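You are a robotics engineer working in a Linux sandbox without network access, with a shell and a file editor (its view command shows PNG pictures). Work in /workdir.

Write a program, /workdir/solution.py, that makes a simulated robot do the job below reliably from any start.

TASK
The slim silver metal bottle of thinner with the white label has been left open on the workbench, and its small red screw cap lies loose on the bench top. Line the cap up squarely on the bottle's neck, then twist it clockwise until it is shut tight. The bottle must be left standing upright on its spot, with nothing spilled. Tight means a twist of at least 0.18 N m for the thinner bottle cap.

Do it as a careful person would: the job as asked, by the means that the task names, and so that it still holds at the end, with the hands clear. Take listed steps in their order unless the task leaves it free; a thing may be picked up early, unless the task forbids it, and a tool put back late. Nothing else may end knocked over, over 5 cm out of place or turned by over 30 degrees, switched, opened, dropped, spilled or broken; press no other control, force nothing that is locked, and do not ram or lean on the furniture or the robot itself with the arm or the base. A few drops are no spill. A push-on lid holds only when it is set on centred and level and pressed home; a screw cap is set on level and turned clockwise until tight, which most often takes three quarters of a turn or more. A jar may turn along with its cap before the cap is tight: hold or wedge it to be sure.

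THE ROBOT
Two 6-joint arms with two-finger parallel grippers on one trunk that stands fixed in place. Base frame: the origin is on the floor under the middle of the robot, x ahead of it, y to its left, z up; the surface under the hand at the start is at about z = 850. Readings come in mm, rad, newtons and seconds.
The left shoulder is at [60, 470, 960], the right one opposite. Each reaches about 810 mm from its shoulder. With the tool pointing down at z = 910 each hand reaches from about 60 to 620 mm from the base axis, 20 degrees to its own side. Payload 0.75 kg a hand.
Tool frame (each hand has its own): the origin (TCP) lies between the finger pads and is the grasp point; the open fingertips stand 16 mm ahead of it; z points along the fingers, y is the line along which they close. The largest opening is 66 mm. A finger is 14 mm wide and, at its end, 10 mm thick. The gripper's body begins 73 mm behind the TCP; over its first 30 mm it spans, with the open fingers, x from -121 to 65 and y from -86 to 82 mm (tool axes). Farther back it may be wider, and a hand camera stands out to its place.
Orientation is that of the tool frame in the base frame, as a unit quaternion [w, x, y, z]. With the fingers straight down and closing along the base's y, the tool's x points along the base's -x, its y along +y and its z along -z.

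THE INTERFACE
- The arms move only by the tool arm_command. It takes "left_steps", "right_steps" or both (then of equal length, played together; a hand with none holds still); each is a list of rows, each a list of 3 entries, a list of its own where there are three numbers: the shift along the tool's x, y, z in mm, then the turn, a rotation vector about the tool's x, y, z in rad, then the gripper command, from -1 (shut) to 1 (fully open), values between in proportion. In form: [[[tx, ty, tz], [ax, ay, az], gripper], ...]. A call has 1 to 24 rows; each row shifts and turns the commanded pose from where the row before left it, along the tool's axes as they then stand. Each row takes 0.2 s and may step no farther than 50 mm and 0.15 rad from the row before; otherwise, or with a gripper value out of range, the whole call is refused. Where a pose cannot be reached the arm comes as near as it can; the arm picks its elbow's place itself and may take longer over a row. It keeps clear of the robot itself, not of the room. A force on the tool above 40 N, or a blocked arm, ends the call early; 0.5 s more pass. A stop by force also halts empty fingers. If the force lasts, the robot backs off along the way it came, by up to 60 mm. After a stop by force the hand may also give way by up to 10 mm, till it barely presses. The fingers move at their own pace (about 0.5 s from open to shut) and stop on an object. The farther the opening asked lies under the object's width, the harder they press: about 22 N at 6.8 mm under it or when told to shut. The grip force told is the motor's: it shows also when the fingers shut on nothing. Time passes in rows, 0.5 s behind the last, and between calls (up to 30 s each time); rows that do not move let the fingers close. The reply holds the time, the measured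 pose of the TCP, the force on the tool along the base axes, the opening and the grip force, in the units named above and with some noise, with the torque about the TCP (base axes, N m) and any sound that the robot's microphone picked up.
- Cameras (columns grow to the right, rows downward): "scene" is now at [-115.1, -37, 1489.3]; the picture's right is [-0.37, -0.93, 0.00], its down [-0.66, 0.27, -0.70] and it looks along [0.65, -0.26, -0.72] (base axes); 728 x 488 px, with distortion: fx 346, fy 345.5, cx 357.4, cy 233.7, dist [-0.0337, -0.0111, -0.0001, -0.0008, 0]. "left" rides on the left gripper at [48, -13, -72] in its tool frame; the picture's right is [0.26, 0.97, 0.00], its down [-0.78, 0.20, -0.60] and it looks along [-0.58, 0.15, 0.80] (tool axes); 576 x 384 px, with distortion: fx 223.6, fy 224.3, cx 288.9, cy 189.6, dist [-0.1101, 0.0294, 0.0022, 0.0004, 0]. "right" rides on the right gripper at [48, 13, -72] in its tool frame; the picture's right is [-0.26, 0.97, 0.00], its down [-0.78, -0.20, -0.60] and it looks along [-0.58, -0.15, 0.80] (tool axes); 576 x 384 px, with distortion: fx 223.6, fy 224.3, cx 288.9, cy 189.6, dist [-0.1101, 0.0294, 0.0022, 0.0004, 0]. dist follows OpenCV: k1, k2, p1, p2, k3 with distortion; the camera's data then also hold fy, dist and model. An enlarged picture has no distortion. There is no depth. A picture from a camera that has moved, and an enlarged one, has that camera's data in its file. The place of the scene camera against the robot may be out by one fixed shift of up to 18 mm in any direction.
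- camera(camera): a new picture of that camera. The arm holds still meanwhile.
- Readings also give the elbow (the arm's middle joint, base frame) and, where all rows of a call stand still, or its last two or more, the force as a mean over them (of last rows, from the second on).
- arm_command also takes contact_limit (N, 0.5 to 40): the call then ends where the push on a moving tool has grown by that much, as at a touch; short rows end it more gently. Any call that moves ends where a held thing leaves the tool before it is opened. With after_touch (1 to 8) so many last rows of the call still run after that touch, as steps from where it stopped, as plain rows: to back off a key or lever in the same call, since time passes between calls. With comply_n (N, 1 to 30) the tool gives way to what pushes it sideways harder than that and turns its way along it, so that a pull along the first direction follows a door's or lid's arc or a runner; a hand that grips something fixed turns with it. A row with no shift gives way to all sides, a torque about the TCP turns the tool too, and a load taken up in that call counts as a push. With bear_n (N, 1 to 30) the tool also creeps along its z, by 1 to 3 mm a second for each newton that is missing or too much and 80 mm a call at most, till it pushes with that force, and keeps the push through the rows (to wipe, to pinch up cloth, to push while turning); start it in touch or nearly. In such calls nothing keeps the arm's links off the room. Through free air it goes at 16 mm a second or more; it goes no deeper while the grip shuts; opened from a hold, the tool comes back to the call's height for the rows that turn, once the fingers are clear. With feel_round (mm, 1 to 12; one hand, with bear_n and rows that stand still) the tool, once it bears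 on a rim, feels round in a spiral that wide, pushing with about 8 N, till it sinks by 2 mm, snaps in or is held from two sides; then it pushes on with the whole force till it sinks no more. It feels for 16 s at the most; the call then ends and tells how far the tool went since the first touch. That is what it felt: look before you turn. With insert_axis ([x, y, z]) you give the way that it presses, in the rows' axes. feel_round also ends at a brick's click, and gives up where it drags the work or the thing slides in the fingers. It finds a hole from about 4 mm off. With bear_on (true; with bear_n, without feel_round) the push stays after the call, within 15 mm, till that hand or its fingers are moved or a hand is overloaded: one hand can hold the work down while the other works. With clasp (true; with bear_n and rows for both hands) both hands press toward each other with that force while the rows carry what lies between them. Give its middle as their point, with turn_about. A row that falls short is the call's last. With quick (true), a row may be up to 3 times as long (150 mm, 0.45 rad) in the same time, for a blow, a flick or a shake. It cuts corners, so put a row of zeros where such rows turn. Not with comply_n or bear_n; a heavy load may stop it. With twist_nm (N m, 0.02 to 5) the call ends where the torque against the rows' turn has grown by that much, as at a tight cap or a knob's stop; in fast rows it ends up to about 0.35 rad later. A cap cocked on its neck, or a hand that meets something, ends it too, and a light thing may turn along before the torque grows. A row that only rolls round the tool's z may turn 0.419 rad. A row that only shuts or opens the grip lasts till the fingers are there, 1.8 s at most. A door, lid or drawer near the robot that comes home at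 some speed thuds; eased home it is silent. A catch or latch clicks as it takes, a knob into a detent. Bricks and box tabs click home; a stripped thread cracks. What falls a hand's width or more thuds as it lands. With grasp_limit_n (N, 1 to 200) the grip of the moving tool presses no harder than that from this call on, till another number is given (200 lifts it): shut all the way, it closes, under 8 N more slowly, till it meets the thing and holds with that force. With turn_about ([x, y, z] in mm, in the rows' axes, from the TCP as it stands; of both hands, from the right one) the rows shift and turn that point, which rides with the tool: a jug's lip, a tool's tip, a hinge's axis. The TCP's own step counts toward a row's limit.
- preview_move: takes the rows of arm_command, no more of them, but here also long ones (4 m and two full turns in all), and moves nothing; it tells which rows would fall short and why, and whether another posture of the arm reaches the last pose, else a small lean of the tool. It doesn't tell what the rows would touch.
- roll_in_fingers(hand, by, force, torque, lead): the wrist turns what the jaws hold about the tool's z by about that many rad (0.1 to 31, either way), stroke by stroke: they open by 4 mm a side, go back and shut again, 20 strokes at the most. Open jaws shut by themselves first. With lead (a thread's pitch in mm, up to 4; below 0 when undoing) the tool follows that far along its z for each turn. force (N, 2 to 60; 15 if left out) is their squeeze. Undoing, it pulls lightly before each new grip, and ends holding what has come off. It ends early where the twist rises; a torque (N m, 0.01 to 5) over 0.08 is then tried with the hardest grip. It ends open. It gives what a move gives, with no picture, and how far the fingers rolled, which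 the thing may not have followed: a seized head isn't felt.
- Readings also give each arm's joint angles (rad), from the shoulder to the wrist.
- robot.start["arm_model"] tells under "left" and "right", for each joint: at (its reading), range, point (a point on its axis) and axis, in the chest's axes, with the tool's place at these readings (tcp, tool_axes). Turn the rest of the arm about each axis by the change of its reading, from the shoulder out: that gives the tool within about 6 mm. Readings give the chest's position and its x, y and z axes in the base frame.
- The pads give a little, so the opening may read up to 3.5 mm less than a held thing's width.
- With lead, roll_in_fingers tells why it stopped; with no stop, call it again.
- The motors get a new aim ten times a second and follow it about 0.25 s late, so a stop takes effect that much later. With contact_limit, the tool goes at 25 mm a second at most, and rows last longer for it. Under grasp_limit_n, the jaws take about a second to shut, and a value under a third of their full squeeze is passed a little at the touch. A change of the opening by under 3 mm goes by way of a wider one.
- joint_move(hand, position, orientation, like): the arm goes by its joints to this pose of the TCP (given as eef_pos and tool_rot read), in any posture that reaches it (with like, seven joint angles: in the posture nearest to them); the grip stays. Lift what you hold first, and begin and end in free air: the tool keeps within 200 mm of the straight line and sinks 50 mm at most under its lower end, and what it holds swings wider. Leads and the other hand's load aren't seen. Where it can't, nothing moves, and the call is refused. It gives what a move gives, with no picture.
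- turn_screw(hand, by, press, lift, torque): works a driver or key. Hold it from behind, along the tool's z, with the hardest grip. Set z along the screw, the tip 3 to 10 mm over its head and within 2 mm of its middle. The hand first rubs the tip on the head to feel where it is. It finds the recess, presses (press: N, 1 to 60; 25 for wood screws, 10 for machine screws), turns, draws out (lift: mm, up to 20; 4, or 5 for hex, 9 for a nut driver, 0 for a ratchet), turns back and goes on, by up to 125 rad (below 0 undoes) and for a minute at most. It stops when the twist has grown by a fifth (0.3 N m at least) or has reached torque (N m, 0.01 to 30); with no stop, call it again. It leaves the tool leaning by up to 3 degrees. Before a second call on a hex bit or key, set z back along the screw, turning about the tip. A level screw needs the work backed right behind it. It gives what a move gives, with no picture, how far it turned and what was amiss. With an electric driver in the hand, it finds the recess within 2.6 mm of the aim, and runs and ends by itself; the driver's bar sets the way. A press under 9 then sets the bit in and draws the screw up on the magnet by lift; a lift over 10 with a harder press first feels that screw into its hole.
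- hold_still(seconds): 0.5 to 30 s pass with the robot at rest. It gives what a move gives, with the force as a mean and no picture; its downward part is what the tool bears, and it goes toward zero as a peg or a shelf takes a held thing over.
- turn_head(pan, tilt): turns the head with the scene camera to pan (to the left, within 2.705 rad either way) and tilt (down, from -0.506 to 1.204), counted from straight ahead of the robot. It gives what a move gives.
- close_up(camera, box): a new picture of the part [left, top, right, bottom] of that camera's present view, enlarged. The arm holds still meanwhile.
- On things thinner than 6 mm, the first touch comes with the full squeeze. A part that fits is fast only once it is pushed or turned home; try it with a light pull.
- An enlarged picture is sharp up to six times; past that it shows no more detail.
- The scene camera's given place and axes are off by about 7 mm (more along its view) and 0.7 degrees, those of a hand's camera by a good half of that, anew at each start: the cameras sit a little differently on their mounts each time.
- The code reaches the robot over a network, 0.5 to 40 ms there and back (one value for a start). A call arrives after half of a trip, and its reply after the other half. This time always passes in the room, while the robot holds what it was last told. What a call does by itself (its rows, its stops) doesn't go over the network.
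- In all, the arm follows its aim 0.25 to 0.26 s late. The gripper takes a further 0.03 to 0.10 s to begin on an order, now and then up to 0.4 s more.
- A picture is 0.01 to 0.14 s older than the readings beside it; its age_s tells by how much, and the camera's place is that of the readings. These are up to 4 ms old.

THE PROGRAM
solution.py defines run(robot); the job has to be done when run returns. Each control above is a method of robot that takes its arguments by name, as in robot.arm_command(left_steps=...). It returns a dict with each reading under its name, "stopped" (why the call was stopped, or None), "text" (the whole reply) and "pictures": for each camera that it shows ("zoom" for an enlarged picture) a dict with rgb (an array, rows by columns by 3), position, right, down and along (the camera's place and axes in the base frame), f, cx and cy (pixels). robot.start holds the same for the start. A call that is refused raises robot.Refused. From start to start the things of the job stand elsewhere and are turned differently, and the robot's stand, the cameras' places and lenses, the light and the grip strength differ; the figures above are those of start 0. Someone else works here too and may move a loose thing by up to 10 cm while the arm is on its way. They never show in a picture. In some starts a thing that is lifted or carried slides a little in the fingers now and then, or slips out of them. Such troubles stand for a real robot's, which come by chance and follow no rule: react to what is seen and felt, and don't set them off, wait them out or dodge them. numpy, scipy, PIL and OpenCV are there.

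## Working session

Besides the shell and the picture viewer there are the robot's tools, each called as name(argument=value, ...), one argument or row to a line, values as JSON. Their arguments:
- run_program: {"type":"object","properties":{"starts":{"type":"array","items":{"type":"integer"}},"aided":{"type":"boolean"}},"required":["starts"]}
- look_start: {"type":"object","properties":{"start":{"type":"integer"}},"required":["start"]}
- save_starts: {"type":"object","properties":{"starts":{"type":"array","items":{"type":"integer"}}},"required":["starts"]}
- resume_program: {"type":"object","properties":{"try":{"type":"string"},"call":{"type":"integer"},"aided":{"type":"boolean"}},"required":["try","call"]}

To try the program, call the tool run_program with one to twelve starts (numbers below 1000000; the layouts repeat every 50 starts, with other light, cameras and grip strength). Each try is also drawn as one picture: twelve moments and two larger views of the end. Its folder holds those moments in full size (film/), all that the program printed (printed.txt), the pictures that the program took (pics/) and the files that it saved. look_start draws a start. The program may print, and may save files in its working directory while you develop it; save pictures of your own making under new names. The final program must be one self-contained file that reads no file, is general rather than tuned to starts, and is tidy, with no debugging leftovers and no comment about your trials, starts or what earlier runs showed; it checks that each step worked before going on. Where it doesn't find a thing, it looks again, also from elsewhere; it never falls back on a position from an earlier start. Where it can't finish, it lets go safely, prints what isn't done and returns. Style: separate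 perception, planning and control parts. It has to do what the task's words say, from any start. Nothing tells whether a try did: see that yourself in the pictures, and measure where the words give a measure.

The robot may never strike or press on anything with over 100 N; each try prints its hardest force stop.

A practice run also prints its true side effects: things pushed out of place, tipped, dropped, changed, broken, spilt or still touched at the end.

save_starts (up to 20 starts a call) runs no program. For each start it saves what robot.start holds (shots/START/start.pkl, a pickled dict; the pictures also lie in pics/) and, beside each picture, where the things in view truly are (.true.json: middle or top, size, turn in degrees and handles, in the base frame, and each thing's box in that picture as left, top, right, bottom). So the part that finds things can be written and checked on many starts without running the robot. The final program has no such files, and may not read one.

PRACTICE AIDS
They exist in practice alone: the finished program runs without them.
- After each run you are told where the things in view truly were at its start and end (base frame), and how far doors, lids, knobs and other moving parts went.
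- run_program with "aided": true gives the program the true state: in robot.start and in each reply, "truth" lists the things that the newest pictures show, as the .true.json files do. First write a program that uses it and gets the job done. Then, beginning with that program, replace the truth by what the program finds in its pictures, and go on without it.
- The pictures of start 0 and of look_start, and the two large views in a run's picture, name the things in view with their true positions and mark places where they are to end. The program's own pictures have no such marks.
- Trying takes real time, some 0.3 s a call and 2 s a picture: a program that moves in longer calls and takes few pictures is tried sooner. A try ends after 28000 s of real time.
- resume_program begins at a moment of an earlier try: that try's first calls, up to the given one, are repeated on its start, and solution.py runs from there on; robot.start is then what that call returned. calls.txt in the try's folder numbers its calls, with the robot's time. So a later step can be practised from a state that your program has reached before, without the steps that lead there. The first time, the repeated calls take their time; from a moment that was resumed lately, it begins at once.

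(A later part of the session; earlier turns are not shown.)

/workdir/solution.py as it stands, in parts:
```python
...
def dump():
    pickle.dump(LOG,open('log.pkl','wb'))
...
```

```bash
cd /workdir; mkdir -p src; cat > src/10_geometry.py <<'EOF'
import cv2
import numpy as np
from scipy import ndimage, optimize
from scipy.spatial.transform import Rotation

UP = np.array([0.0, 0.0, 1.0])


def unit(v):
    v = np.asarray(v, float)
    return v / np.linalg.norm(v, axis=-1, keepdims=True)


def rot(vector):
    return Rotation.from_rotvec(vector).as_matrix()


def rotvec(matrix):
    return Rotation.from_matrix(matrix).as_rotvec()


def swing(a, b):
    """The smallest rotation that takes direction a to direction b."""
    axis = np.cross(unit(a), unit(b))
    return rot(axis / max(np.linalg.norm(axis), 1e-12) * angle(a, b))


def angle(a, b):
    return float(np.arctan2(np.linalg.norm(np.cross(a, b)), np.dot(a, b)))


class Pose:
    """A rigid transform: position p in mm and axes R as columns."""

    def __init__(self, p, R):
        self.p, self.R = np.array(p, float), np.array(R, float)

    def __matmul__(self, other):
        return Pose(self.p + self.R @ other.p, self.R @ other.R)

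    def inverse(self):
        return Pose(-self.R.T @ self.p, self.R.T)

    def apply(self, points):
        return np.asarray(points, float) @ self.R.T + self.p

    def shifted(self, by):
        return Pose(self.p + by, self.R)

    def toward(self, other, part):
        return Pose(self.p + part * (other.p - self.p), self.R @ rot(part * rotvec(self.R.T @ other.R)))


class Chain:
    """Kinematics of one arm, from the model that the robot gives."""

    JOINTS = [0, 1, 3, 4, 5, 6]

    def __init__(self, start, side):
        model = start["arm_model"][side]
        chest = np.array(start["chest position"], float)
        self.at = np.array(model["at"])[self.JOINTS]
        self.points = np.array(model["point"])[self.JOINTS] + chest
        self.axes = unit(np.array(model["axis"])[self.JOINTS])
        self.limits = np.array(model["range"])[self.JOINTS]
        self.tool = Pose(model["tcp"] + chest, rot(rotvec(np.array(model["tool_axes"]).T)))
        self.shoulder = self.points[1]

    def forward(self, q):
        """The tool's pose and the Jacobian at joint angles q."""
        frame, axes, points = Pose(np.zeros(3), np.eye(3)), [], []
        for axis, point, R in zip(self.axes, self.points, rot(self.axes * (q - self.at)[:, None])):
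            axes.append(frame.R @ axis)
            points.append(frame.apply(point))
            frame = frame @ Pose(point - R @ point, R)
        tool = frame @ self.tool
        return tool, np.vstack([np.cross(axes, tool.p - np.array(points)).T, np.array(axes).T])

    def inverse(self, pose, seed):
        """The joint angles nearest to seed that bring the tool to pose."""
        q = np.array(seed, float)
        weight = np.array([1, 1, 1, 200, 200, 200.0])
        for _ in range(60):
            tool, J = self.forward(q)
            error = weight * np.r_[pose.p - tool.p, rotvec(pose.R @ tool.R.T)]
            J = weight[:, None] * J
            step = np.linalg.solve(J.T @ J + 4.0 * np.eye(6), J.T @ error)
            q += step * min(1.0, 0.3 / max(np.abs(step).max(), 1e-9))
            if np.abs(step).max() < 1e-5:
                break
        return q
EOF
cat > src/40_control.py <<'EOF'


class Failure(Exception):
    """A step that did not work."""


class Rig:
    """The robot with its latest readings."""

    def __init__(self, robot):
        self.robot, self.state = robot, dict(robot.start)
        self.left, self.right = Arm(self, "left"), Arm(self, "right")

    def call(self, name, **arguments):
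        reply = getattr(self.robot, name)(**arguments)
        self.state.update(reply)
        return reply

    def view(self, camera):
        return View(self.call("camera", camera=camera)["pictures"][camera])

    def close_up(self, camera, box):
        return View(self.call("close_up", camera=camera, box=box)["pictures"]["zoom"])


class Arm:
    """One arm. Its joints stick, so every command leads the wanted angles by the friction."""

    LEAD_UP = np.array([3.0, 12.0, 5.0, 3.0, 3.0, 4.0]) * 1e-3
    LEAD_DOWN = np.array([-3.0, -19.0, -9.0, -3.0, -3.0, -4.0]) * 1e-3
    SLACK = (LEAD_UP + LEAD_DOWN) / 2

    def __init__(self, rig, side):
        self.rig, self.side = rig, side
        self.chain = Chain(rig.state, side)
        self.aim = self.pose
        self.grip = 1.0

    def reading(self, name):
        return np.array(self.rig.state[f"{self.side}_{name}"], float)

    @property
    def pose(self):
        w, x, y, z = self.reading("tool_rot")
        return Pose(self.reading("eef_pos"), Rotation.from_quat([x, y, z, w]).as_matrix())

    @property
    def opening(self):
        return float(self.reading("gripper_width"))

    def joints(self, pose=None):
        return self.chain.inverse(pose or self.pose, self.reading("joint angles")[Chain.JOINTS])

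    def play(self, poses, **options):
        """Command these poses, one a row. Returns why the arm stopped early, or None."""
        for first in range(0, len(poses), 24):
            rows = []
            for pose in poses[first:first + 24]:
                step = self.aim.inverse() @ pose
                rows.append([step.p.round(4).tolist(), rotvec(step.R).round(6).tolist(), self.grip])
                self.aim = pose
            reply = self.rig.call("arm_command", **{f"{self.side}_steps": rows}, **options)
            if reply["stopped"] or "approached as far as" in reply["text"]:
                self.aim = self.pose
                return reply["stopped"] or "out of reach"
        return None

    def command(self, q, **options):
        return self.play([self.chain.forward(q)[0]], **options)

    def move(self, target, step=25.0, turn=0.1, **options):
        """Go along a straight line, with rows of at most step mm and turn rad."""
        begin = self.pose
        count = int(max(1, np.ceil(np.linalg.norm(target.p - begin.p) / step),
                        np.ceil(np.linalg.norm(rotvec(begin.R.T @ target.R)) / turn)))
        q, poses = self.joints(), []
        for k in range(1, count + 1):
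            wanted = self.chain.inverse(begin.toward(target, k / count), q)
            way = np.clip((wanted - q) * count / 0.004, -1, 1)
            poses.append(self.chain.forward(wanted + self.SLACK + way * (self.LEAD_UP - self.SLACK))[0])
            q = wanted
        return self.play(poses, **options)

    def settle(self, target, across=0.6, height=1.2, tilt=0.008, tries=14):
        """Work the joints onto the target till the readings are within the given bounds."""
        last_way = np.zeros(6)
        for _ in range(tries):
            pose, q = self.pose, self.joints()
            miss, turn = target.p - pose.p, rotvec(target.R @ pose.R.T)
            if np.hypot(*miss[:2]) < across and abs(miss[2]) < height and np.linalg.norm(turn) < tilt:
                return True
            error = self.joints(target) - q
            way = np.sign(error) * (np.abs(error) > [0.0007, 0.0012, 0.0015, 0.0012, 0.0012, 0.003])
            lead = self.joints(self.aim) - q
            fresh = self.SLACK + way * (self.LEAD_UP - self.SLACK)
            lead = np.where((way != 0) & (way == last_way), lead, fresh)
            last_way = way
            if self.command(q + lead + np.abs(way) * error):
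                return False
        return False

    def relax(self):
        """Take the lead out of the joints, so that they rest where they are."""
        self.command(self.joints() + self.SLACK)

    def swing_to(self, target, like):
        """A long move by the joints, in free air."""
        x, y, z, w = Rotation.from_matrix(target.R).as_quat()
        reply = self.rig.call("joint_move", hand=self.side, position=target.p.tolist(),
                              orientation=[w, x, y, z], like=np.insert(like, 2, 0.0).tolist())
        self.aim = self.pose if reply["stopped"] else target
        return reply["stopped"]

    def set_opening(self, width, **options):
        self.grip = float(np.clip(2 * width / 66.0 - 1, -1, 1))
        self.play([self.aim] * 2, **options)
EOF
cat > src/20_view.py <<'EOF'


class View:
    """A picture with its camera."""

    def __init__(self, picture):
        self.rgb = np.asarray(picture["rgb"])
        axes = np.stack([picture["right"], picture["down"], picture["along"]], 1)
        self.pose = Pose(picture["position"], rot(rotvec(axes)))
        self.focal = np.array([picture["f"], picture.get("fy", picture["f"])], float)
        self.centre = np.array([picture["cx"], picture["cy"]], float)
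        self.dist = np.array(picture.get("dist", np.zeros(5)), float)
        self.size = np.array(self.rgb.shape[1::-1])

    def _distort(self, xy):
        k1, k2, p1, p2, k3 = self.dist
        x, y = xy[..., 0], xy[..., 1]
        r2 = np.minimum(x * x + y * y, 4.0)
        gain = 1 + r2 * (k1 + r2 * (k2 + r2 * k3))
        return np.stack([x * gain + 2 * p1 * x * y + p2 * (r2 + 2 * x * x),
                         y * gain + p1 * (r2 + 2 * y * y) + 2 * p2 * x * y], -1)

    def project(self, points):
        """Pixels of points in the base frame."""
        local = (np.asarray(points, float) - self.pose.p) @ self.pose.R
        return self._distort(local[..., :2] / np.maximum(local[..., 2:], 1e-3)) * self.focal + self.centre

    def rays(self, pixels):
        """Directions in the base frame of these pixels."""
        seen = (np.asarray(pixels, float) - self.centre) / self.focal
        xy = seen.copy()
        for _ in range(20):
            xy += seen - self._distort(xy)
        return unit(np.concatenate([xy, np.ones_like(xy[..., :1])], -1) @ self.pose.R.T)

    def on_plane(self, pixels, z):
        rays = self.rays(pixels)
        return self.pose.p + rays * (z - self.pose.p[2]) / np.minimum(rays[..., 2:], -1e-3)

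    def box_around(self, point, radius):
        """A box for a close-up that holds a ball about the point."""
        middle = self.project(point)
        ball = point + radius * np.vstack([self.pose.R.T[:2], -self.pose.R.T[:2]])
        reach = np.abs(self.project(ball) - middle).max(0)
        aspect = self.size / self.size[1]
        half = np.clip((reach / aspect).max(), self.size[1] / 12, self.size[1] / 2) * aspect
        middle = np.clip(middle, half, self.size - half)
        return [int(round(v)) for v in (*(middle - half), *(middle + half))]
EOF
cat > src/90_rec.py <<'EOF'


import pickle, traceback
np.set_printoptions(precision=2, suppress=True, linewidth=200)
LOG = []
TAG = ['']
def tag(t): TAG[0] = t
class Recorder:
    def __init__(self, robot):
        self._r = robot; self.start = robot.start; self.Refused = robot.Refused
        LOG.append(dict(tag='start', name='start', args={}, reply=robot.start))
    def __getattr__(self, name):
        f = getattr(self._r, name)
        def g(**kw):
            r = f(**kw)
            LOG.append(dict(tag=TAG[0], name=name, args=kw, reply=r))
            return r
        return g
def truth(rig, name):
    for t in rig.state.get('truth', []):
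        if t['name'] == name: return t
_run = run
def run(robot):
    try:
        _run(Recorder(robot))
    finally:
        pickle.dump(LOG, open('log.pkl', 'wb'))
EOF
cat > dev/exp1.py <<'EOF'


def downward(yaw): return rot(UP*yaw)@np.diag([-1.,1,-1])
def sideways(az,pitch):
    z=np.array([np.cos(az),np.sin(az),0]); x=-UP
    return np.stack([x,np.cross(z,x),z],1)@rot([0,pitch,0])
def run(robot):
    rig=Rig(robot); L,R=rig.left,rig.right
    B=np.array(truth(rig,'thinner bottle')['centre']); C=np.array(truth(rig,'thinner bottle cap')['centre'])
    def st(a,T,**k):
        n=len(LOG); e0=a.pose.p-T.p; ok=a.settle(T,**k); print(a.side,ok,len(LOG)-n,e0,a.pose.p-T.p,1000*rotvec(a.pose.R@T.R.T))
    L.move(Pose([260,330,1120],downward(0))); R.move(Pose([260,-370,1120],downward(0)))
    rig.call('turn_head',pan=0.0,tilt=0.85)
    tag('survey'); v=rig.view('scene')
    tag('survey_zoom'); rig.close_up('scene',v.box_around(np.array([400,-20,890.]),230))
    tag('bottle_zoom'); rig.close_up('scene',v.box_around(B,90))
    d=B[:2]-R.chain.shoulder[:2]; az=np.arctan2(d[1],d[0]); u=np.array([np.cos(az),np.sin(az),0])
    Rr=sideways(az,np.radians(8)); print(Rr[:,2])
    G=np.array([B[0],B[1],925.])
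    T=Pose(G-u*95+UP*70,Rr)
    q=R.chain.inverse(T,[np.pi/2-az if 0 else R.joints()[0],0,2.2,0,-0.8,0]); print(q)
    tag('swing'); print(R.swing_to(T,q)); print(rig.state['text'])
    for dist,h in ((95,10),(65,5)):
        T=Pose(G-u*dist+UP*h,Rr); tag('mv'); print(R.move(T,step=15)); st(R,T)
        tag('r_pre'); w=rig.view('right')
        tag('r_pre_zoom'); rig.close_up('right',w.box_around(np.array([B[0],B[1],940.]),60))
    tag('r_scene'); rig.close_up('scene',v.box_around(B-u*60,130))
    T=Pose(G-u*110+UP*40,Rr); R.move(T)
    d=C[:2]-B[:2]; yaw=np.arctan2(d[1],d[0])
    yaw=np.arctan2(C[1]-470,C[0]-60)+np.pi/2
    for z in (1030,):
        for dy in (0,-0.9,0.9):
            T=Pose([C[0],C[1],z],downward(yaw+dy)); tag('mv'); print(L.move(T)); st(L,T)
            tag('l_pre'); w=rig.view('left')
            tag('l_pre_zoom'); rig.close_up('left',w.box_around(C,30))
    if np.linalg.norm(C[:2]-B[:2])>150:
        for z,dy in ((915,0),(915,-0.7),(915,0.7),(915,0),(890,0)):
            T=Pose([C[0],C[1],z],downward(yaw+dy)); tag('mv'); print(L.move(T)); st(L,T)
            tag('l_near'); w=rig.view('left')
            tag('l_near_zoom'); rig.close_up('left',w.box_around(C,30))
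        tag('l_scene'); rig.close_up('scene',v.box_around(C+UP*30,80))
EOF
cat > build.sh <<'EOF'
#!/bin/bash
# usage: build.sh experiment.py  -> development build with recorder
cd /workdir; cat src/[1-4]*.py "$@" src/90_rec.py > solution.py; python3 -m py_compile solution.py
EOF
chmod +x build.sh; ./build.sh dev/exp1.py; python3 -c "
exec(open('solution.py').read())
z=np.array([1,0,0.]);print(sideways(0,0.14))"
```

```text
[[-0.14  0.    0.99]
 [ 0.    1.    0.  ]
 [-0.99  0.   -0.14]]
```

run_program(
  starts=[0,3,7],
  aided=true,
)

```text
start 0: the program ran to its end; ended at 68 s after 86 calls; force stops 0; side effects: none; picture: runs/008_start0/film.png
truly, at the start (base frame, mm): thinner bottle middle [402.0, -71.0, 920.0], turned -44.0 degrees; thinner bottle cap middle [300.0, 70.0, 856.0], turned -90.0 degrees; blue servo middle [525.0, 215.0, 863.0], turned -55.0 degrees; plywood wing rib middle [515.0, -349.0, 851.0], turned -82.0 degrees
truly, at the end (base frame, mm): thinner bottle middle [402.0, -71.0, 920.0], turned -44.0 degrees; thinner bottle cap middle [300.0, 70.0, 856.0], turned -90.0 degrees; plywood wing rib middle [515.0, -349.0, 851.0], turned -82.0 degrees; blue servo's arm middle [531.0, 206.0, 878.0], turned to -0.0 degrees (shut -90.0, open 90.0); blue servo middle [525.0, 215.0, 863.0], turned -55.0 degrees; spruce block middle [655.0, -120.0, 859.0], turned -90.0 degrees; plywood panel middle [655.0, 80.0, 856.0], turned -90.0 degrees; bench scale middle [690.0, -335.0, 859.0], turned -97.0 degrees; plywood wing rib middle [525.0, 388.0, 851.0], turned -102.0 degrees; white flight pack middle [650.0, 274.0, 869.0], turned -104.0 degrees
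truly, parts that move: bench scale tare button slides from 0 (shut) to 2 (open) mm: -0 at the start, -0 to -0 on the way, -0 at the end; blue servo's arm turns from -90 (shut) to 90 (open) degrees: -0 at the start, -0 to -0 on the way, -0 at the end
[ 0.64  0.75 -0.14]
[ 0.86 -0.03  2.52 -0.   -0.78 -0.  ]
None
t: 9.8
left_eef_pos: [255.8, 333.7, 1123.0]
left_tool_rot: [0.003, -0.001, 1.0, -0.007]
left_ft_force: [5.3, -5.3, 2.2]
left_wrist_torque: [-0.03, -0.17, 0.05]
left_gripper_width: 66.0
left_grip_force: 0.1
left_joint angles: [0.6, -0.386, 0.0, 1.747, 0.009, 1.766, 0.602]
left_elbow: [10.8, 504.8, 1258.3]
right_eef_pos: [341.6, -143.7, 994.3]
right_tool_rot: [0.593, -0.312, 0.69, 0.274]
right_ft_force: [2.4, 1.8, 7.8]
right_wrist_torque: [-0.26, 0.37, -0.09]
right_gripper_width: 66.0
right_grip_force: 0.1
right_joint angles: [0.862, -0.028, 0.0, 2.517, 0.007, -0.77, 0.002]
right_elbow: [94.1, -430.7, 1262.7]
chest position: [-0.0, 0.1, 960.1]
chest axes: [[1.0, 0.0, 0.0], [0.0, 1.0, 0.0], [0.0, 0.0, 1.0]]
head pan, tilt: [0.0, 0.85]
None
right True 13 [-1.97  1.02 -6.6 ] [ 0.33 -0.38  0.6 ] [ 2.57 -4.48  2.  ]
None
right True 13 [-1.19 -1.75 -6.4 ] [-0.09 -0.55 -1.1 ] [-4.36  0.21  1.37]
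None
left True 4 [-0.8  1.7 -0.1] [0.5 0.  0.4] [0.   0.   2.44]
None
left True 0 [-0.4 -0.3  0.3] [-0.4 -0.3  0.3] [ 0.    0.   -2.27]
None
left True 0 [ 0.  -0.1 -0.2] [ 0.  -0.1 -0.2] [ 1.32 -1.5   1.57]
None
left True 11 [ 0.  -1.2  0. ] [ 0.1 -0.4  1.1] [-2.46  1.39 -1.95]
None
left True 2 [ 0.3 -0.8  1. ] [-0.1 -0.5  0.3] [0.   0.   3.43]
None
left True 0 [ 0.1 -0.5 -0.1] [ 0.1 -0.5 -0.1] [ 2.32 -3.25 -3.41]
None
left True 1 [-0.6 -0.3 -0.2] [-0.4 -0.2 -0.1] [ 2.46 -1.39 -1.95]
None
left True 2 [ 0.6 -0.9  1.5] [-0.4  0.  -1. ] [ 2.46 -1.39 -1.95]

start 3: the program ran to its end; ended at 48 s after 57 calls; force stops 0; side effects: none; picture: runs/008_start3/film.png
truly, at the start (base frame, mm): thinner bottle middle [334.0, -126.0, 920.0], turned 17.0 degrees; thinner bottle cap middle [300.0, 70.0, 856.0], turned -90.0 degrees; blue servo middle [525.0, 215.0, 863.0], turned -55.0 degrees; plywood wing rib middle [516.0, -349.0, 851.0], turned -82.0 degrees; plywood panel middle [655.0, 80.0, 856.0], turned -90.0 degrees; bench scale tare button middle [598.0, -379.0, 869.0], slid to -0.0 (shut 0.0, open 2.0)
truly, at the end (base frame, mm): thinner bottle middle [334.0, -126.0, 920.0], turned 17.0 degrees; thinner bottle cap middle [300.0, 70.0, 856.0], turned -90.0 degrees; blue servo's arm middle [531.0, 206.0, 878.0], turned to -0.0 degrees (shut -90.0, open 90.0); blue servo middle [525.0, 215.0, 863.0], turned -55.0 degrees; plywood wing rib middle [516.0, -349.0, 851.0], turned -82.0 degrees; plywood panel middle [655.0, 80.0, 856.0], turned -90.0 degrees; bench scale tare button middle [598.0, -379.0, 869.0], slid to -0.0 (shut 0.0, open 2.0); plywood wing rib middle [525.0, 388.0, 851.0], turned -102.0 degrees; spruce block middle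 [655.0, -120.0, 859.0], turned -90.0 degrees; white flight pack middle [650.0, 274.0, 869.0], turned -104.0 degrees; bench scale middle [690.0, -335.0, 859.0], turned -97.0 degrees
truly, parts that move: bench scale tare button slides from 0 (shut) to 2 (open) mm: -0 at the start, -0 to -0 on the way, -0 at the end; blue servo's arm turns from -90 (shut) to 90 (open) degrees: -0 at the start, -0 to -0 on the way, -0 at the end
[ 0.62  0.77 -0.14]
[ 0.9  -0.3   2.8  -0.   -0.79 -0.  ]
None
t: 10.0
left_eef_pos: [258.5, 333.1, 1122.3]
left_tool_rot: [0.001, 0.001, 1.0, -0.009]
left_ft_force: [5.3, -5.1, 4.7]
left_wrist_torque: [0.07, -0.07, 0.0]
left_gripper_width: 65.7
left_grip_force: 0.0
left_joint angles: [0.592, -0.377, 0.0, 1.742, 0.016, 1.765, 0.592]
left_elbow: [11.9, 499.4, 1261.6]
right_eef_pos: [275.4, -200.6, 994.2]
right_tool_rot: [0.588, -0.326, 0.683, 0.285]
right_ft_force: [2.5, -0.2, 9.0]
right_wrist_torque: [-0.32, 0.25, 0.03]
right_gripper_width: 66.0
right_grip_force: 0.0
right_joint angles: [0.895, -0.3, 0.0, 2.801, 0.0, -0.784, 0.003]
right_elbow: [42.8, -493.7, 1261.6]
chest position: [0.0, 0.2, 960.0]
chest axes: [[1.0, 0.0, 0.0], [0.0, 1.0, 0.0], [0.0, 0.0, 1.0]]
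head pan, tilt: [0.0, 0.848]
None
right True 2 [-0.69 -1.61 -4.  ] [-0.09  0.49 -0.5 ] [-0.72  1.52  3.99]
None
right True 2 [-0.99 -1.27 -4.7 ] [0.01 0.43 1.  ] [ 0.37 -4.22  2.98]
None
left True 0 [-0.4  0.4 -0.5] [-0.4  0.4 -0.5] [ 0.53 -1.93 -3.88]
None
left True 0 [ 0.  -0.4  0.9] [ 0.  -0.4  0.9] [-5.9   1.07 -0.31]
None
left True 0 [ 0.  -0.1  0.7] [ 0.  -0.1  0.7] [-1.32  1.5   1.57]
None
left True 5 [ 0.3 -1.4  1.7] [-0.2 -0.1  0.6] [ 0.    0.   -1.95]
None
left True 2 [-0.8  0.   0.9] [0.3 0.  0.6] [-1.99  0.16  1.44]
None
left True 4 [-0.3 -0.8  0.9] [ 0.  -0.6 -0.3] [-2.79  0.47 -0.62]
None
left True 1 [ 0.1 -0.7  0.7] [ 0.  -0.5  0.6] [-2.46  1.39 -1.95]
None
left True 1 [ 0.6 -1.9  1.5] [ 0.  -0.6  0.6] [ 0.    0.   -1.95]

start 7: the program ran to its end; ended at 93 s after 114 calls; force stops 0; side effects: none; picture: runs/008_start7/film.png
truly, at the start (base frame, mm): thinner bottle middle [493.0, -163.0, 920.0], turned 122.0 degrees; thinner bottle cap middle [400.0, 20.0, 856.0], turned -90.0 degrees; blue servo middle [625.0, 165.0, 863.0], turned -55.0 degrees; plywood wing rib middle [615.0, -399.0, 851.0], turned -82.0 degrees
truly, at the end (base frame, mm): thinner bottle middle [493.0, -163.0, 920.0], turned 122.0 degrees; thinner bottle cap middle [400.0, 20.0, 856.0], turned -90.0 degrees; blue servo's arm middle [631.0, 156.0, 878.0], turned to -0.0 degrees (shut -90.0, open 90.0); blue servo middle [625.0, 165.0, 863.0], turned -55.0 degrees; plywood wing rib middle [615.0, -399.0, 851.0], turned -82.0 degrees; plywood panel middle [755.0, 30.0, 856.0], turned -90.0 degrees; spruce block middle [755.0, -170.0, 859.0], turned -90.0 degrees; plywood wing rib middle [625.0, 338.0, 851.0], turned -102.0 degrees; white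 flight pack middle [750.0, 224.0, 869.0], turned -104.0 degrees; bench scale middle [790.0, -385.0, 859.0], turned -97.0 degrees
truly, parts that move: bench scale tare button slides from 0 (shut) to 2 (open) mm: -0 at the start, -0 to -0 on the way, -0 at the end; blue servo's arm turns from -90 (shut) to 90 (open) degrees: -0 at the start, -0 to -0 on the way, -0 at the end
[ 0.81  0.57 -0.14]
[ 0.62 -0.01  2.5   0.   -0.77 -0.  ]
None
t: 9.8
left_eef_pos: [256.7, 332.9, 1121.4]
left_tool_rot: [0.0, 0.0, 1.0, -0.008]
left_ft_force: [6.3, -6.4, 6.2]
left_wrist_torque: [0.17, 0.08, 0.04]
left_gripper_width: 66.0
left_grip_force: 0.1
left_joint angles: [0.599, -0.379, 0.0, 1.747, 0.012, 1.766, 0.6]
left_elbow: [13.1, 498.2, 1259.6]
right_eef_pos: [416.0, -218.6, 994.2]
right_tool_rot: [0.621, -0.229, 0.723, 0.197]
right_ft_force: [2.7, 0.3, 9.4]
right_wrist_torque: [-0.26, 0.36, 0.05]
right_gripper_width: 66.0
right_grip_force: 0.0
right_joint angles: [0.614, -0.019, 0.0, 2.498, 0.0, -0.757, 0.0]
right_elbow: [104.7, -437.1, 1258.8]
chest position: [-0.1, -0.1, 959.9]
chest axes: [[1.0, 0.0, 0.0], [0.0, 1.0, 0.0], [0.0, 0.0, 1.0]]
head pan, tilt: [-0.002, 0.852]
None
right False 14 [-1.9   0.25 -6.9 ] [ 0.1   0.25 -1.4 ] [-4.5   4.51 -0.12]
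None
right True 8 [-1.78 -0.8  -6.8 ] [ 0.02 -0.1   0.1 ] [ 0.35 -1.44 -0.58]
None
left False 14 [-13.1  17.6 -11. ] [-10.3  14.  -10.6] [ 3.16  3.17 -1.65]
None
left False 14 [-10.   13.6 -13.7] [-11.7  15.7   4.8] [-17.89 -13.86   2.26]
None
left False 14 [-10.7  15.9 -14.4] [-12.6  17.6 -12.6] [7.12 4.16 1.12]
None
left True 8 [ 0.1 -0.4 -0.4] [ 0.4  0.1 -0.3] [ 0.    0.   -2.28]
None
left True 2 [ 0.2 -0.7  2.6] [ 0.2  0.1 -0.5] [0.   0.   4.96]
None
left True 0 [ 0.2 -0.4  0.6] [ 0.2 -0.4  0.6] [-2.81  0.32  2.75]
None
left True 0 [ 0.  -0.4  0.7] [ 0.  -0.4  0.7] [-2.53  1.26  4.68]
None
left True 0 [ 0.2 -0.2  0.8] [ 0.2 -0.2  0.8] [-2.53  1.26  2.14]
```

```bash
cd /workdir; cat > dev/tools.py <<'EOF'
import pickle, glob, sys, json
for f in sorted(glob.glob('/workdir/src/[1-4]*.py')): exec(compile(open(f).read(),f,'exec'))
np.set_printoptions(precision=2, suppress=True, linewidth=200)
def load(run):
    L=pickle.load(open(f'/workdir/runs/{run}/log.pkl','rb')); st={}
    for e in L:
        st=dict(st,**e['reply']); e['state']=st
    return L
def pics(L,*tags):
    out=[]
    for e in L:
        if e['name'] in('camera','close_up') and (not tags or e['tag'] in tags):
            v=View(list(e['reply']['pictures'].values())[0]); v.e=e; v.tag=e['tag']; v.cam=e['args']['camera']; out.append(v)
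    return out
def tr(e,name):
    for t in e['state'].get('truth',[]):
        if t['name']==name: return t
def tool(e,side):
    s=e['state']; w,x,y,z=s[side+'_tool_rot']; return Pose(s[side+'_eef_pos'],Rotation.from_quat([x,y,z,w]).as_matrix())
def sheet(ims,name,cols=3,w=576,labels=None):
    h=w*2//3; o=[]
    for i,im in enumerate(ims):
        im=cv2.resize(np.ascontiguousarray(im[:,:,::-1]),(w,h),interpolation=cv2.INTER_AREA)
        if labels: cv2.putText(im,str(labels[i]),(4,16),0,0.5,(255,0,255),1,cv2.LINE_AA)
        o.append(im)
    while len(o)%cols: o.append(np.zeros_like(o[0]))
    cv2.imwrite(f'/workdir/view/{name}.jpg',np.vstack([np.hstack(o[i:i+cols]) for i in range(0,len(o),cols)]),[1,92])
EOF
python3 -c "
exec(open('dev/tools.py').read())
a=[];b=[]
for s in (0,3,7):
    L=load(f'008_start{s}')
    P=pics(L,'r_pre','r_pre_zoom','r_scene'); a+=[P[i].rgb for i in (0,2,3)]
    P=pics(L,'l_pre_zoom','l_near','l_near_zoom','l_scene'); b+=[P[i].rgb for i in (4,-3,-1)]
sheet(a,'a'); sheet(b,'b')
"
```

```text
(no output)
```

View /workdir/view/a.jpg

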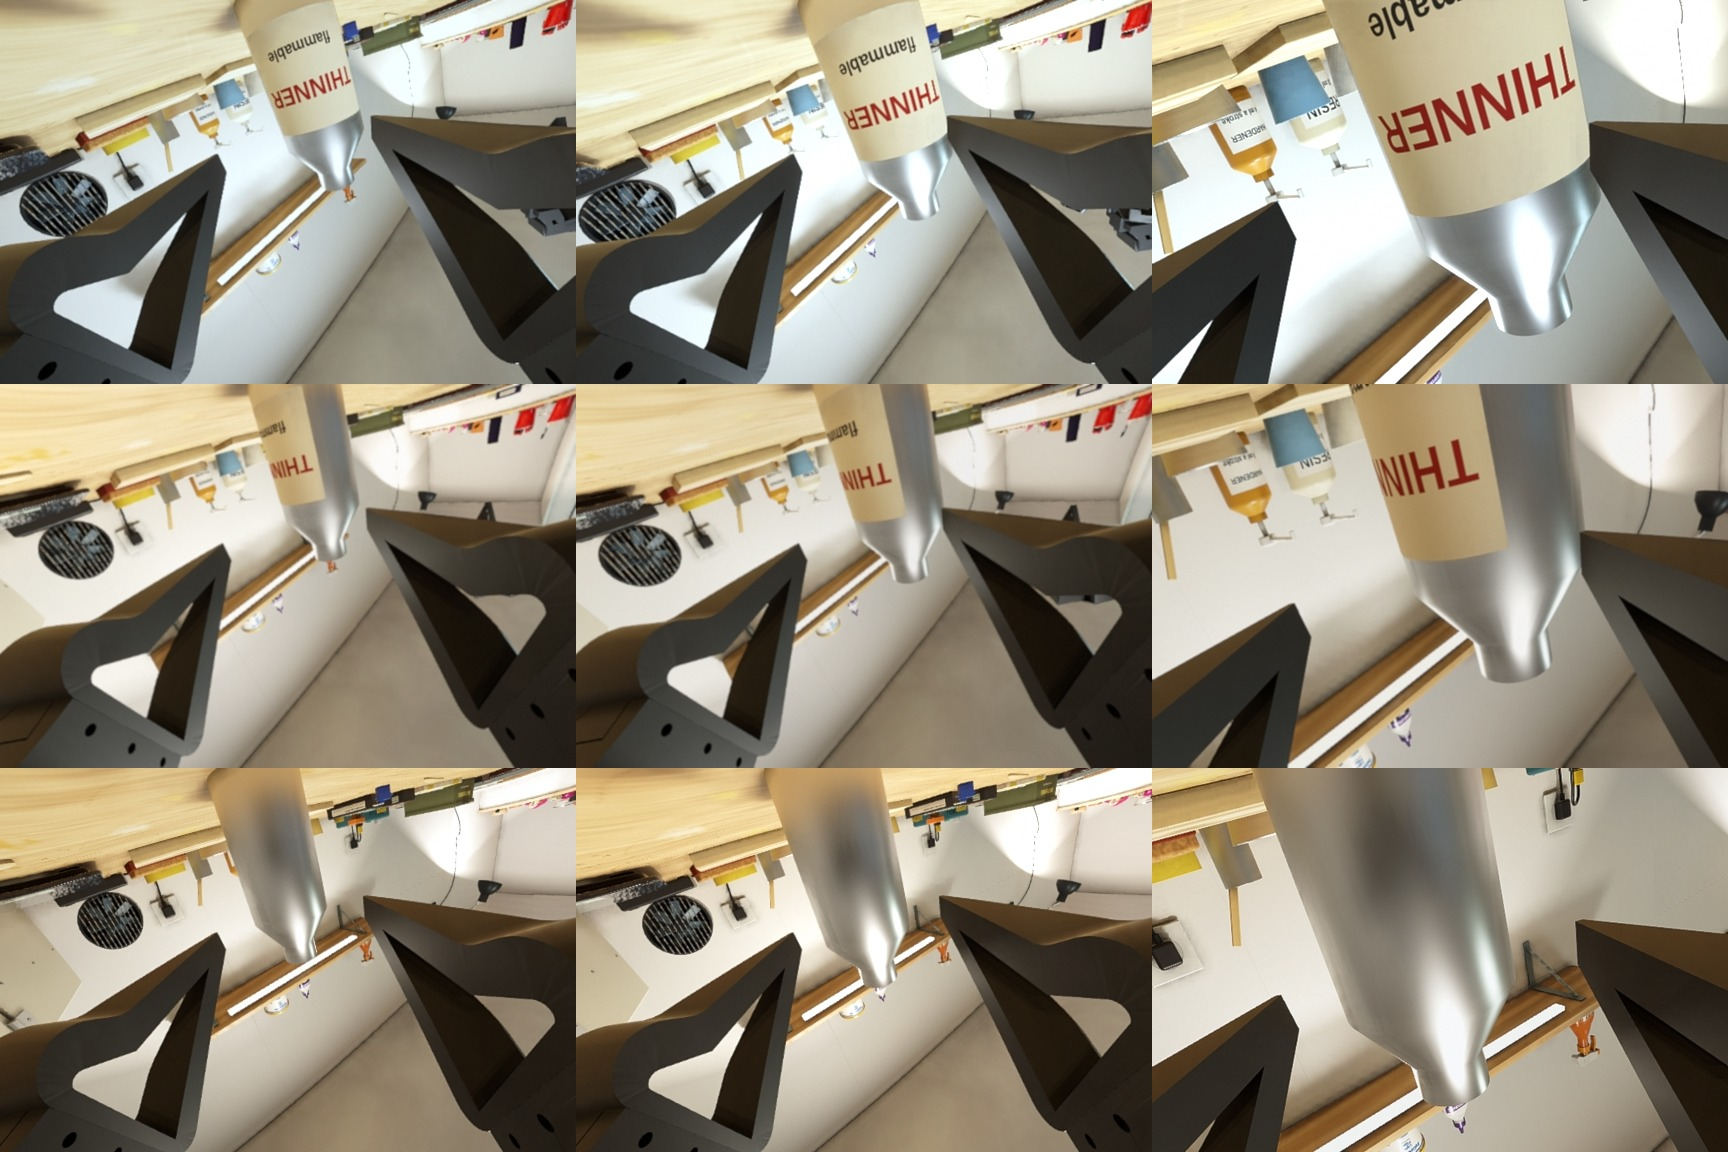

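View /workdir/view/b.jpg

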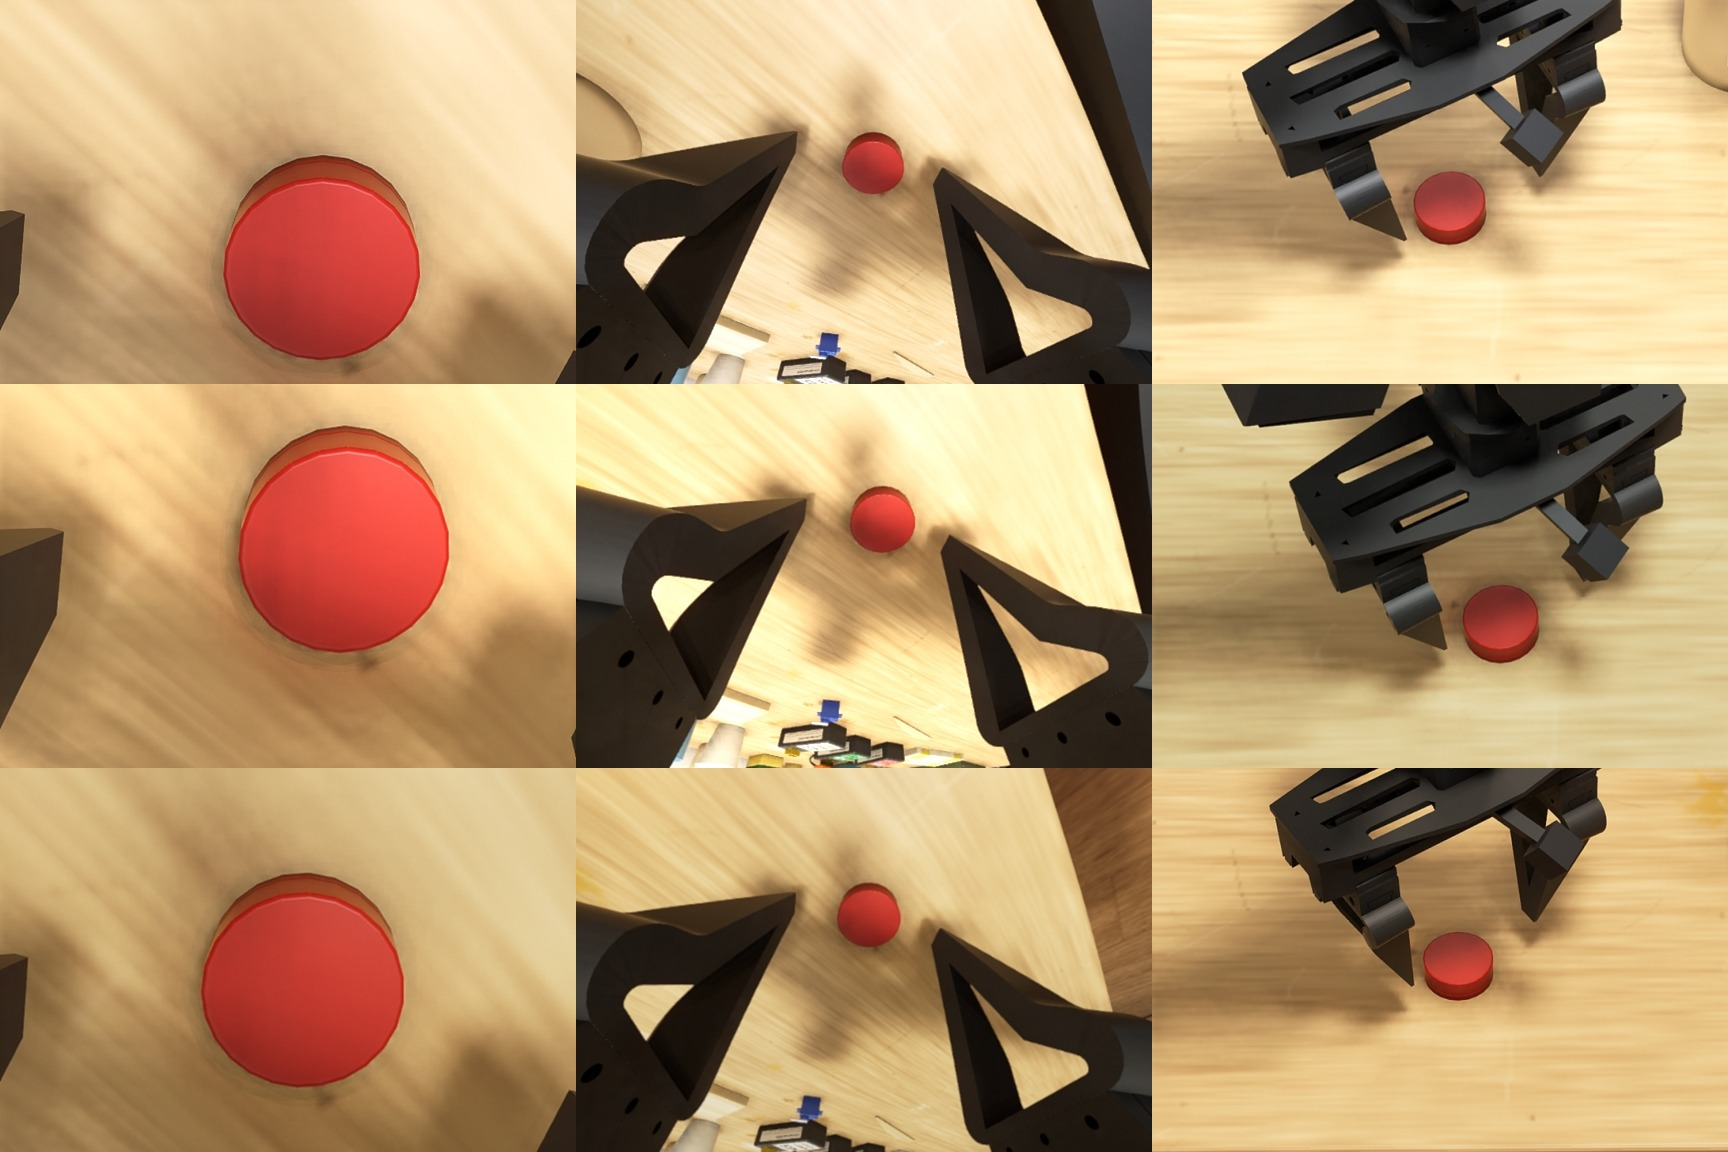

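```bash
cd /workdir; cat > dev/exp2.py <<'EOF'


def downward(yaw): return rot(UP*yaw)@np.diag([-1.,1,-1])
def run(robot):
    rig=Rig(robot); L,R=rig.left,rig.right
    L.move(Pose([330,330,1000],downward(0.0))); R.move(Pose([330,-330,1000],downward(0)))
    for a in (L,R):
        for w in (66,33,0):
            a.set_opening(w); a.play([a.aim]*3); print(a.side,w,a.opening)
            tag(f'f{w}'); v=rig.view(a.side)
            tag(f'fz{w}'); rig.close_up(a.side,v.box_around(a.pose.apply([0,0,10]),36))
        a.set_opening(66)
    L.move(Pose([270,150,1030],rot([0,1.2,0])@downward(0.0)))
    rig.call('turn_head',pan=0.3,tilt=0.85)
    tag('s'); v=rig.view('scene'); rig.close_up('scene',v.box_around(L.pose.apply([0,0,-30]),70))
EOF
./build.sh dev/exp2.py
```

```text
(no output)
```

run_program(
  starts=[22],
  aided=true,
)

```text
start 22: the program ran to its end; ended at 24 s after 32 calls; force stops 0; side effects: none; picture: runs/009_start22/film.png
truly, at the start (base frame, mm): thinner bottle middle [325.0, -147.0, 920.0], turned -145.0 degrees; plywood wing rib middle [515.0, -399.0, 851.0], turned -82.0 degrees; plywood wing rib middle [525.0, 338.0, 851.0], turned -102.0 degrees; bench scale tare button middle [598.0, -429.0, 869.0], slid to -0.0 (shut 0.0, open 2.0); glued foam panel middle [630.0, 535.0, 857.0], turned -76.0 degrees; red flight pack middle [660.0, 400.0, 869.0], turned -81.0 degrees; bench scale middle [690.0, -385.0, 859.0], turned -97.0 degrees; spruce block middle [655.0, -170.0, 859.0], turned -90.0 degrees; green flight pack middle [675.0, 312.0, 869.0], turned -94.0 degrees; top drawer middle [413.0, 575.0, 711.0], slid to 0.0 (shut 0.0, open 380.0); blue servo middle [525.0, 165.0, 863.0], turned -55.0 degrees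; blue servo's arm middle [531.0, 156.0, 878.0], turned to -0.0 degrees (shut -90.0, open 90.0); voltage checker middle [715.0, 309.0, 893.0], turned -94.0 degrees; battery box lid middle [683.0, 730.0, 921.0], turned to -0.0 degrees (shut 0.0, open 105.0); white flight pack middle [650.0, 224.0, 869.0], turned -104.0 degrees; thinner bottle cap middle [300.0, 20.0, 856.0], turned -90.0 degrees
truly, at the end (base frame, mm): thinner bottle middle [325.0, -147.0, 920.0], turned -145.0 degrees; thinner bottle cap middle [300.0, 20.0, 856.0], turned -90.0 degrees; plywood wing rib middle [515.0, -399.0, 851.0], turned -82.0 degrees; blue servo's arm middle [531.0, 156.0, 878.0], turned to -0.0 degrees (shut -90.0, open 90.0); blue servo middle [525.0, 165.0, 863.0], turned -55.0 degrees; bench scale tare button middle [598.0, -429.0, 869.0], slid to -0.0 (shut 0.0, open 2.0); plywood wing rib middle [525.0, 338.0, 851.0], turned -102.0 degrees; spruce block middle [655.0, -170.0, 859.0], turned -90.0 degrees; bench scale middle [690.0, -385.0, 859.0], turned -97.0 degrees; white flight pack middle [650.0, 224.0, 869.0], turned -104.0 degrees; plywood panel middle [655.0, 30.0, 856.0], turned -90.0 degrees
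truly, parts that move: bench scale tare button slides from 0 (shut) to 2 (open) mm: -0 at the start, -0 to -0 on the way, -0 at the end; top drawer slides from 0 (shut) to 380 (open) mm: 0 at the start, 0 to 0 on the way, 0 at the end; blue servo's arm turns from -90 (shut) to 90 (open) degrees: -0 at the start, -0 to -0 on the way, -0 at the end; battery box lid turns from 0 (shut) to 105 (open) degrees: -0 at the start, -0 to -0 on the way, -0 at the end
left 66 65.8
left 33 33.0
left 0 0.1
right 66 66.1
right 33 33.0
right 0 0.0
```

```bash
cd /workdir; python3 -c "
exec(open('dev/tools.py').read())
L=load('009_start22')
P=pics(L,'fz66','fz33','fz0'); 
ims=[]
for v in P:
    im=(255*(v.rgb/255.)**0.6).astype(np.uint8); T=tool(v.e,v.cam); w=v.e['state'][v.cam+'_gripper_width']
    for s in (-1,1):
        for x in (-7,0,7):
            u=v.project(T.apply([x,s*w/2,16])); cv2.circle(im,tuple(np.round(u).astype(int)),2,(255,0,0),-1)
    ims.append(im)
sheet(ims,'a')
sheet([pics(L,'s')[-1].rgb,pics(load('008_start7'),'l_near_zoom')[-1].rgb],'b',2,900)
"
```

```text
(no output)
```

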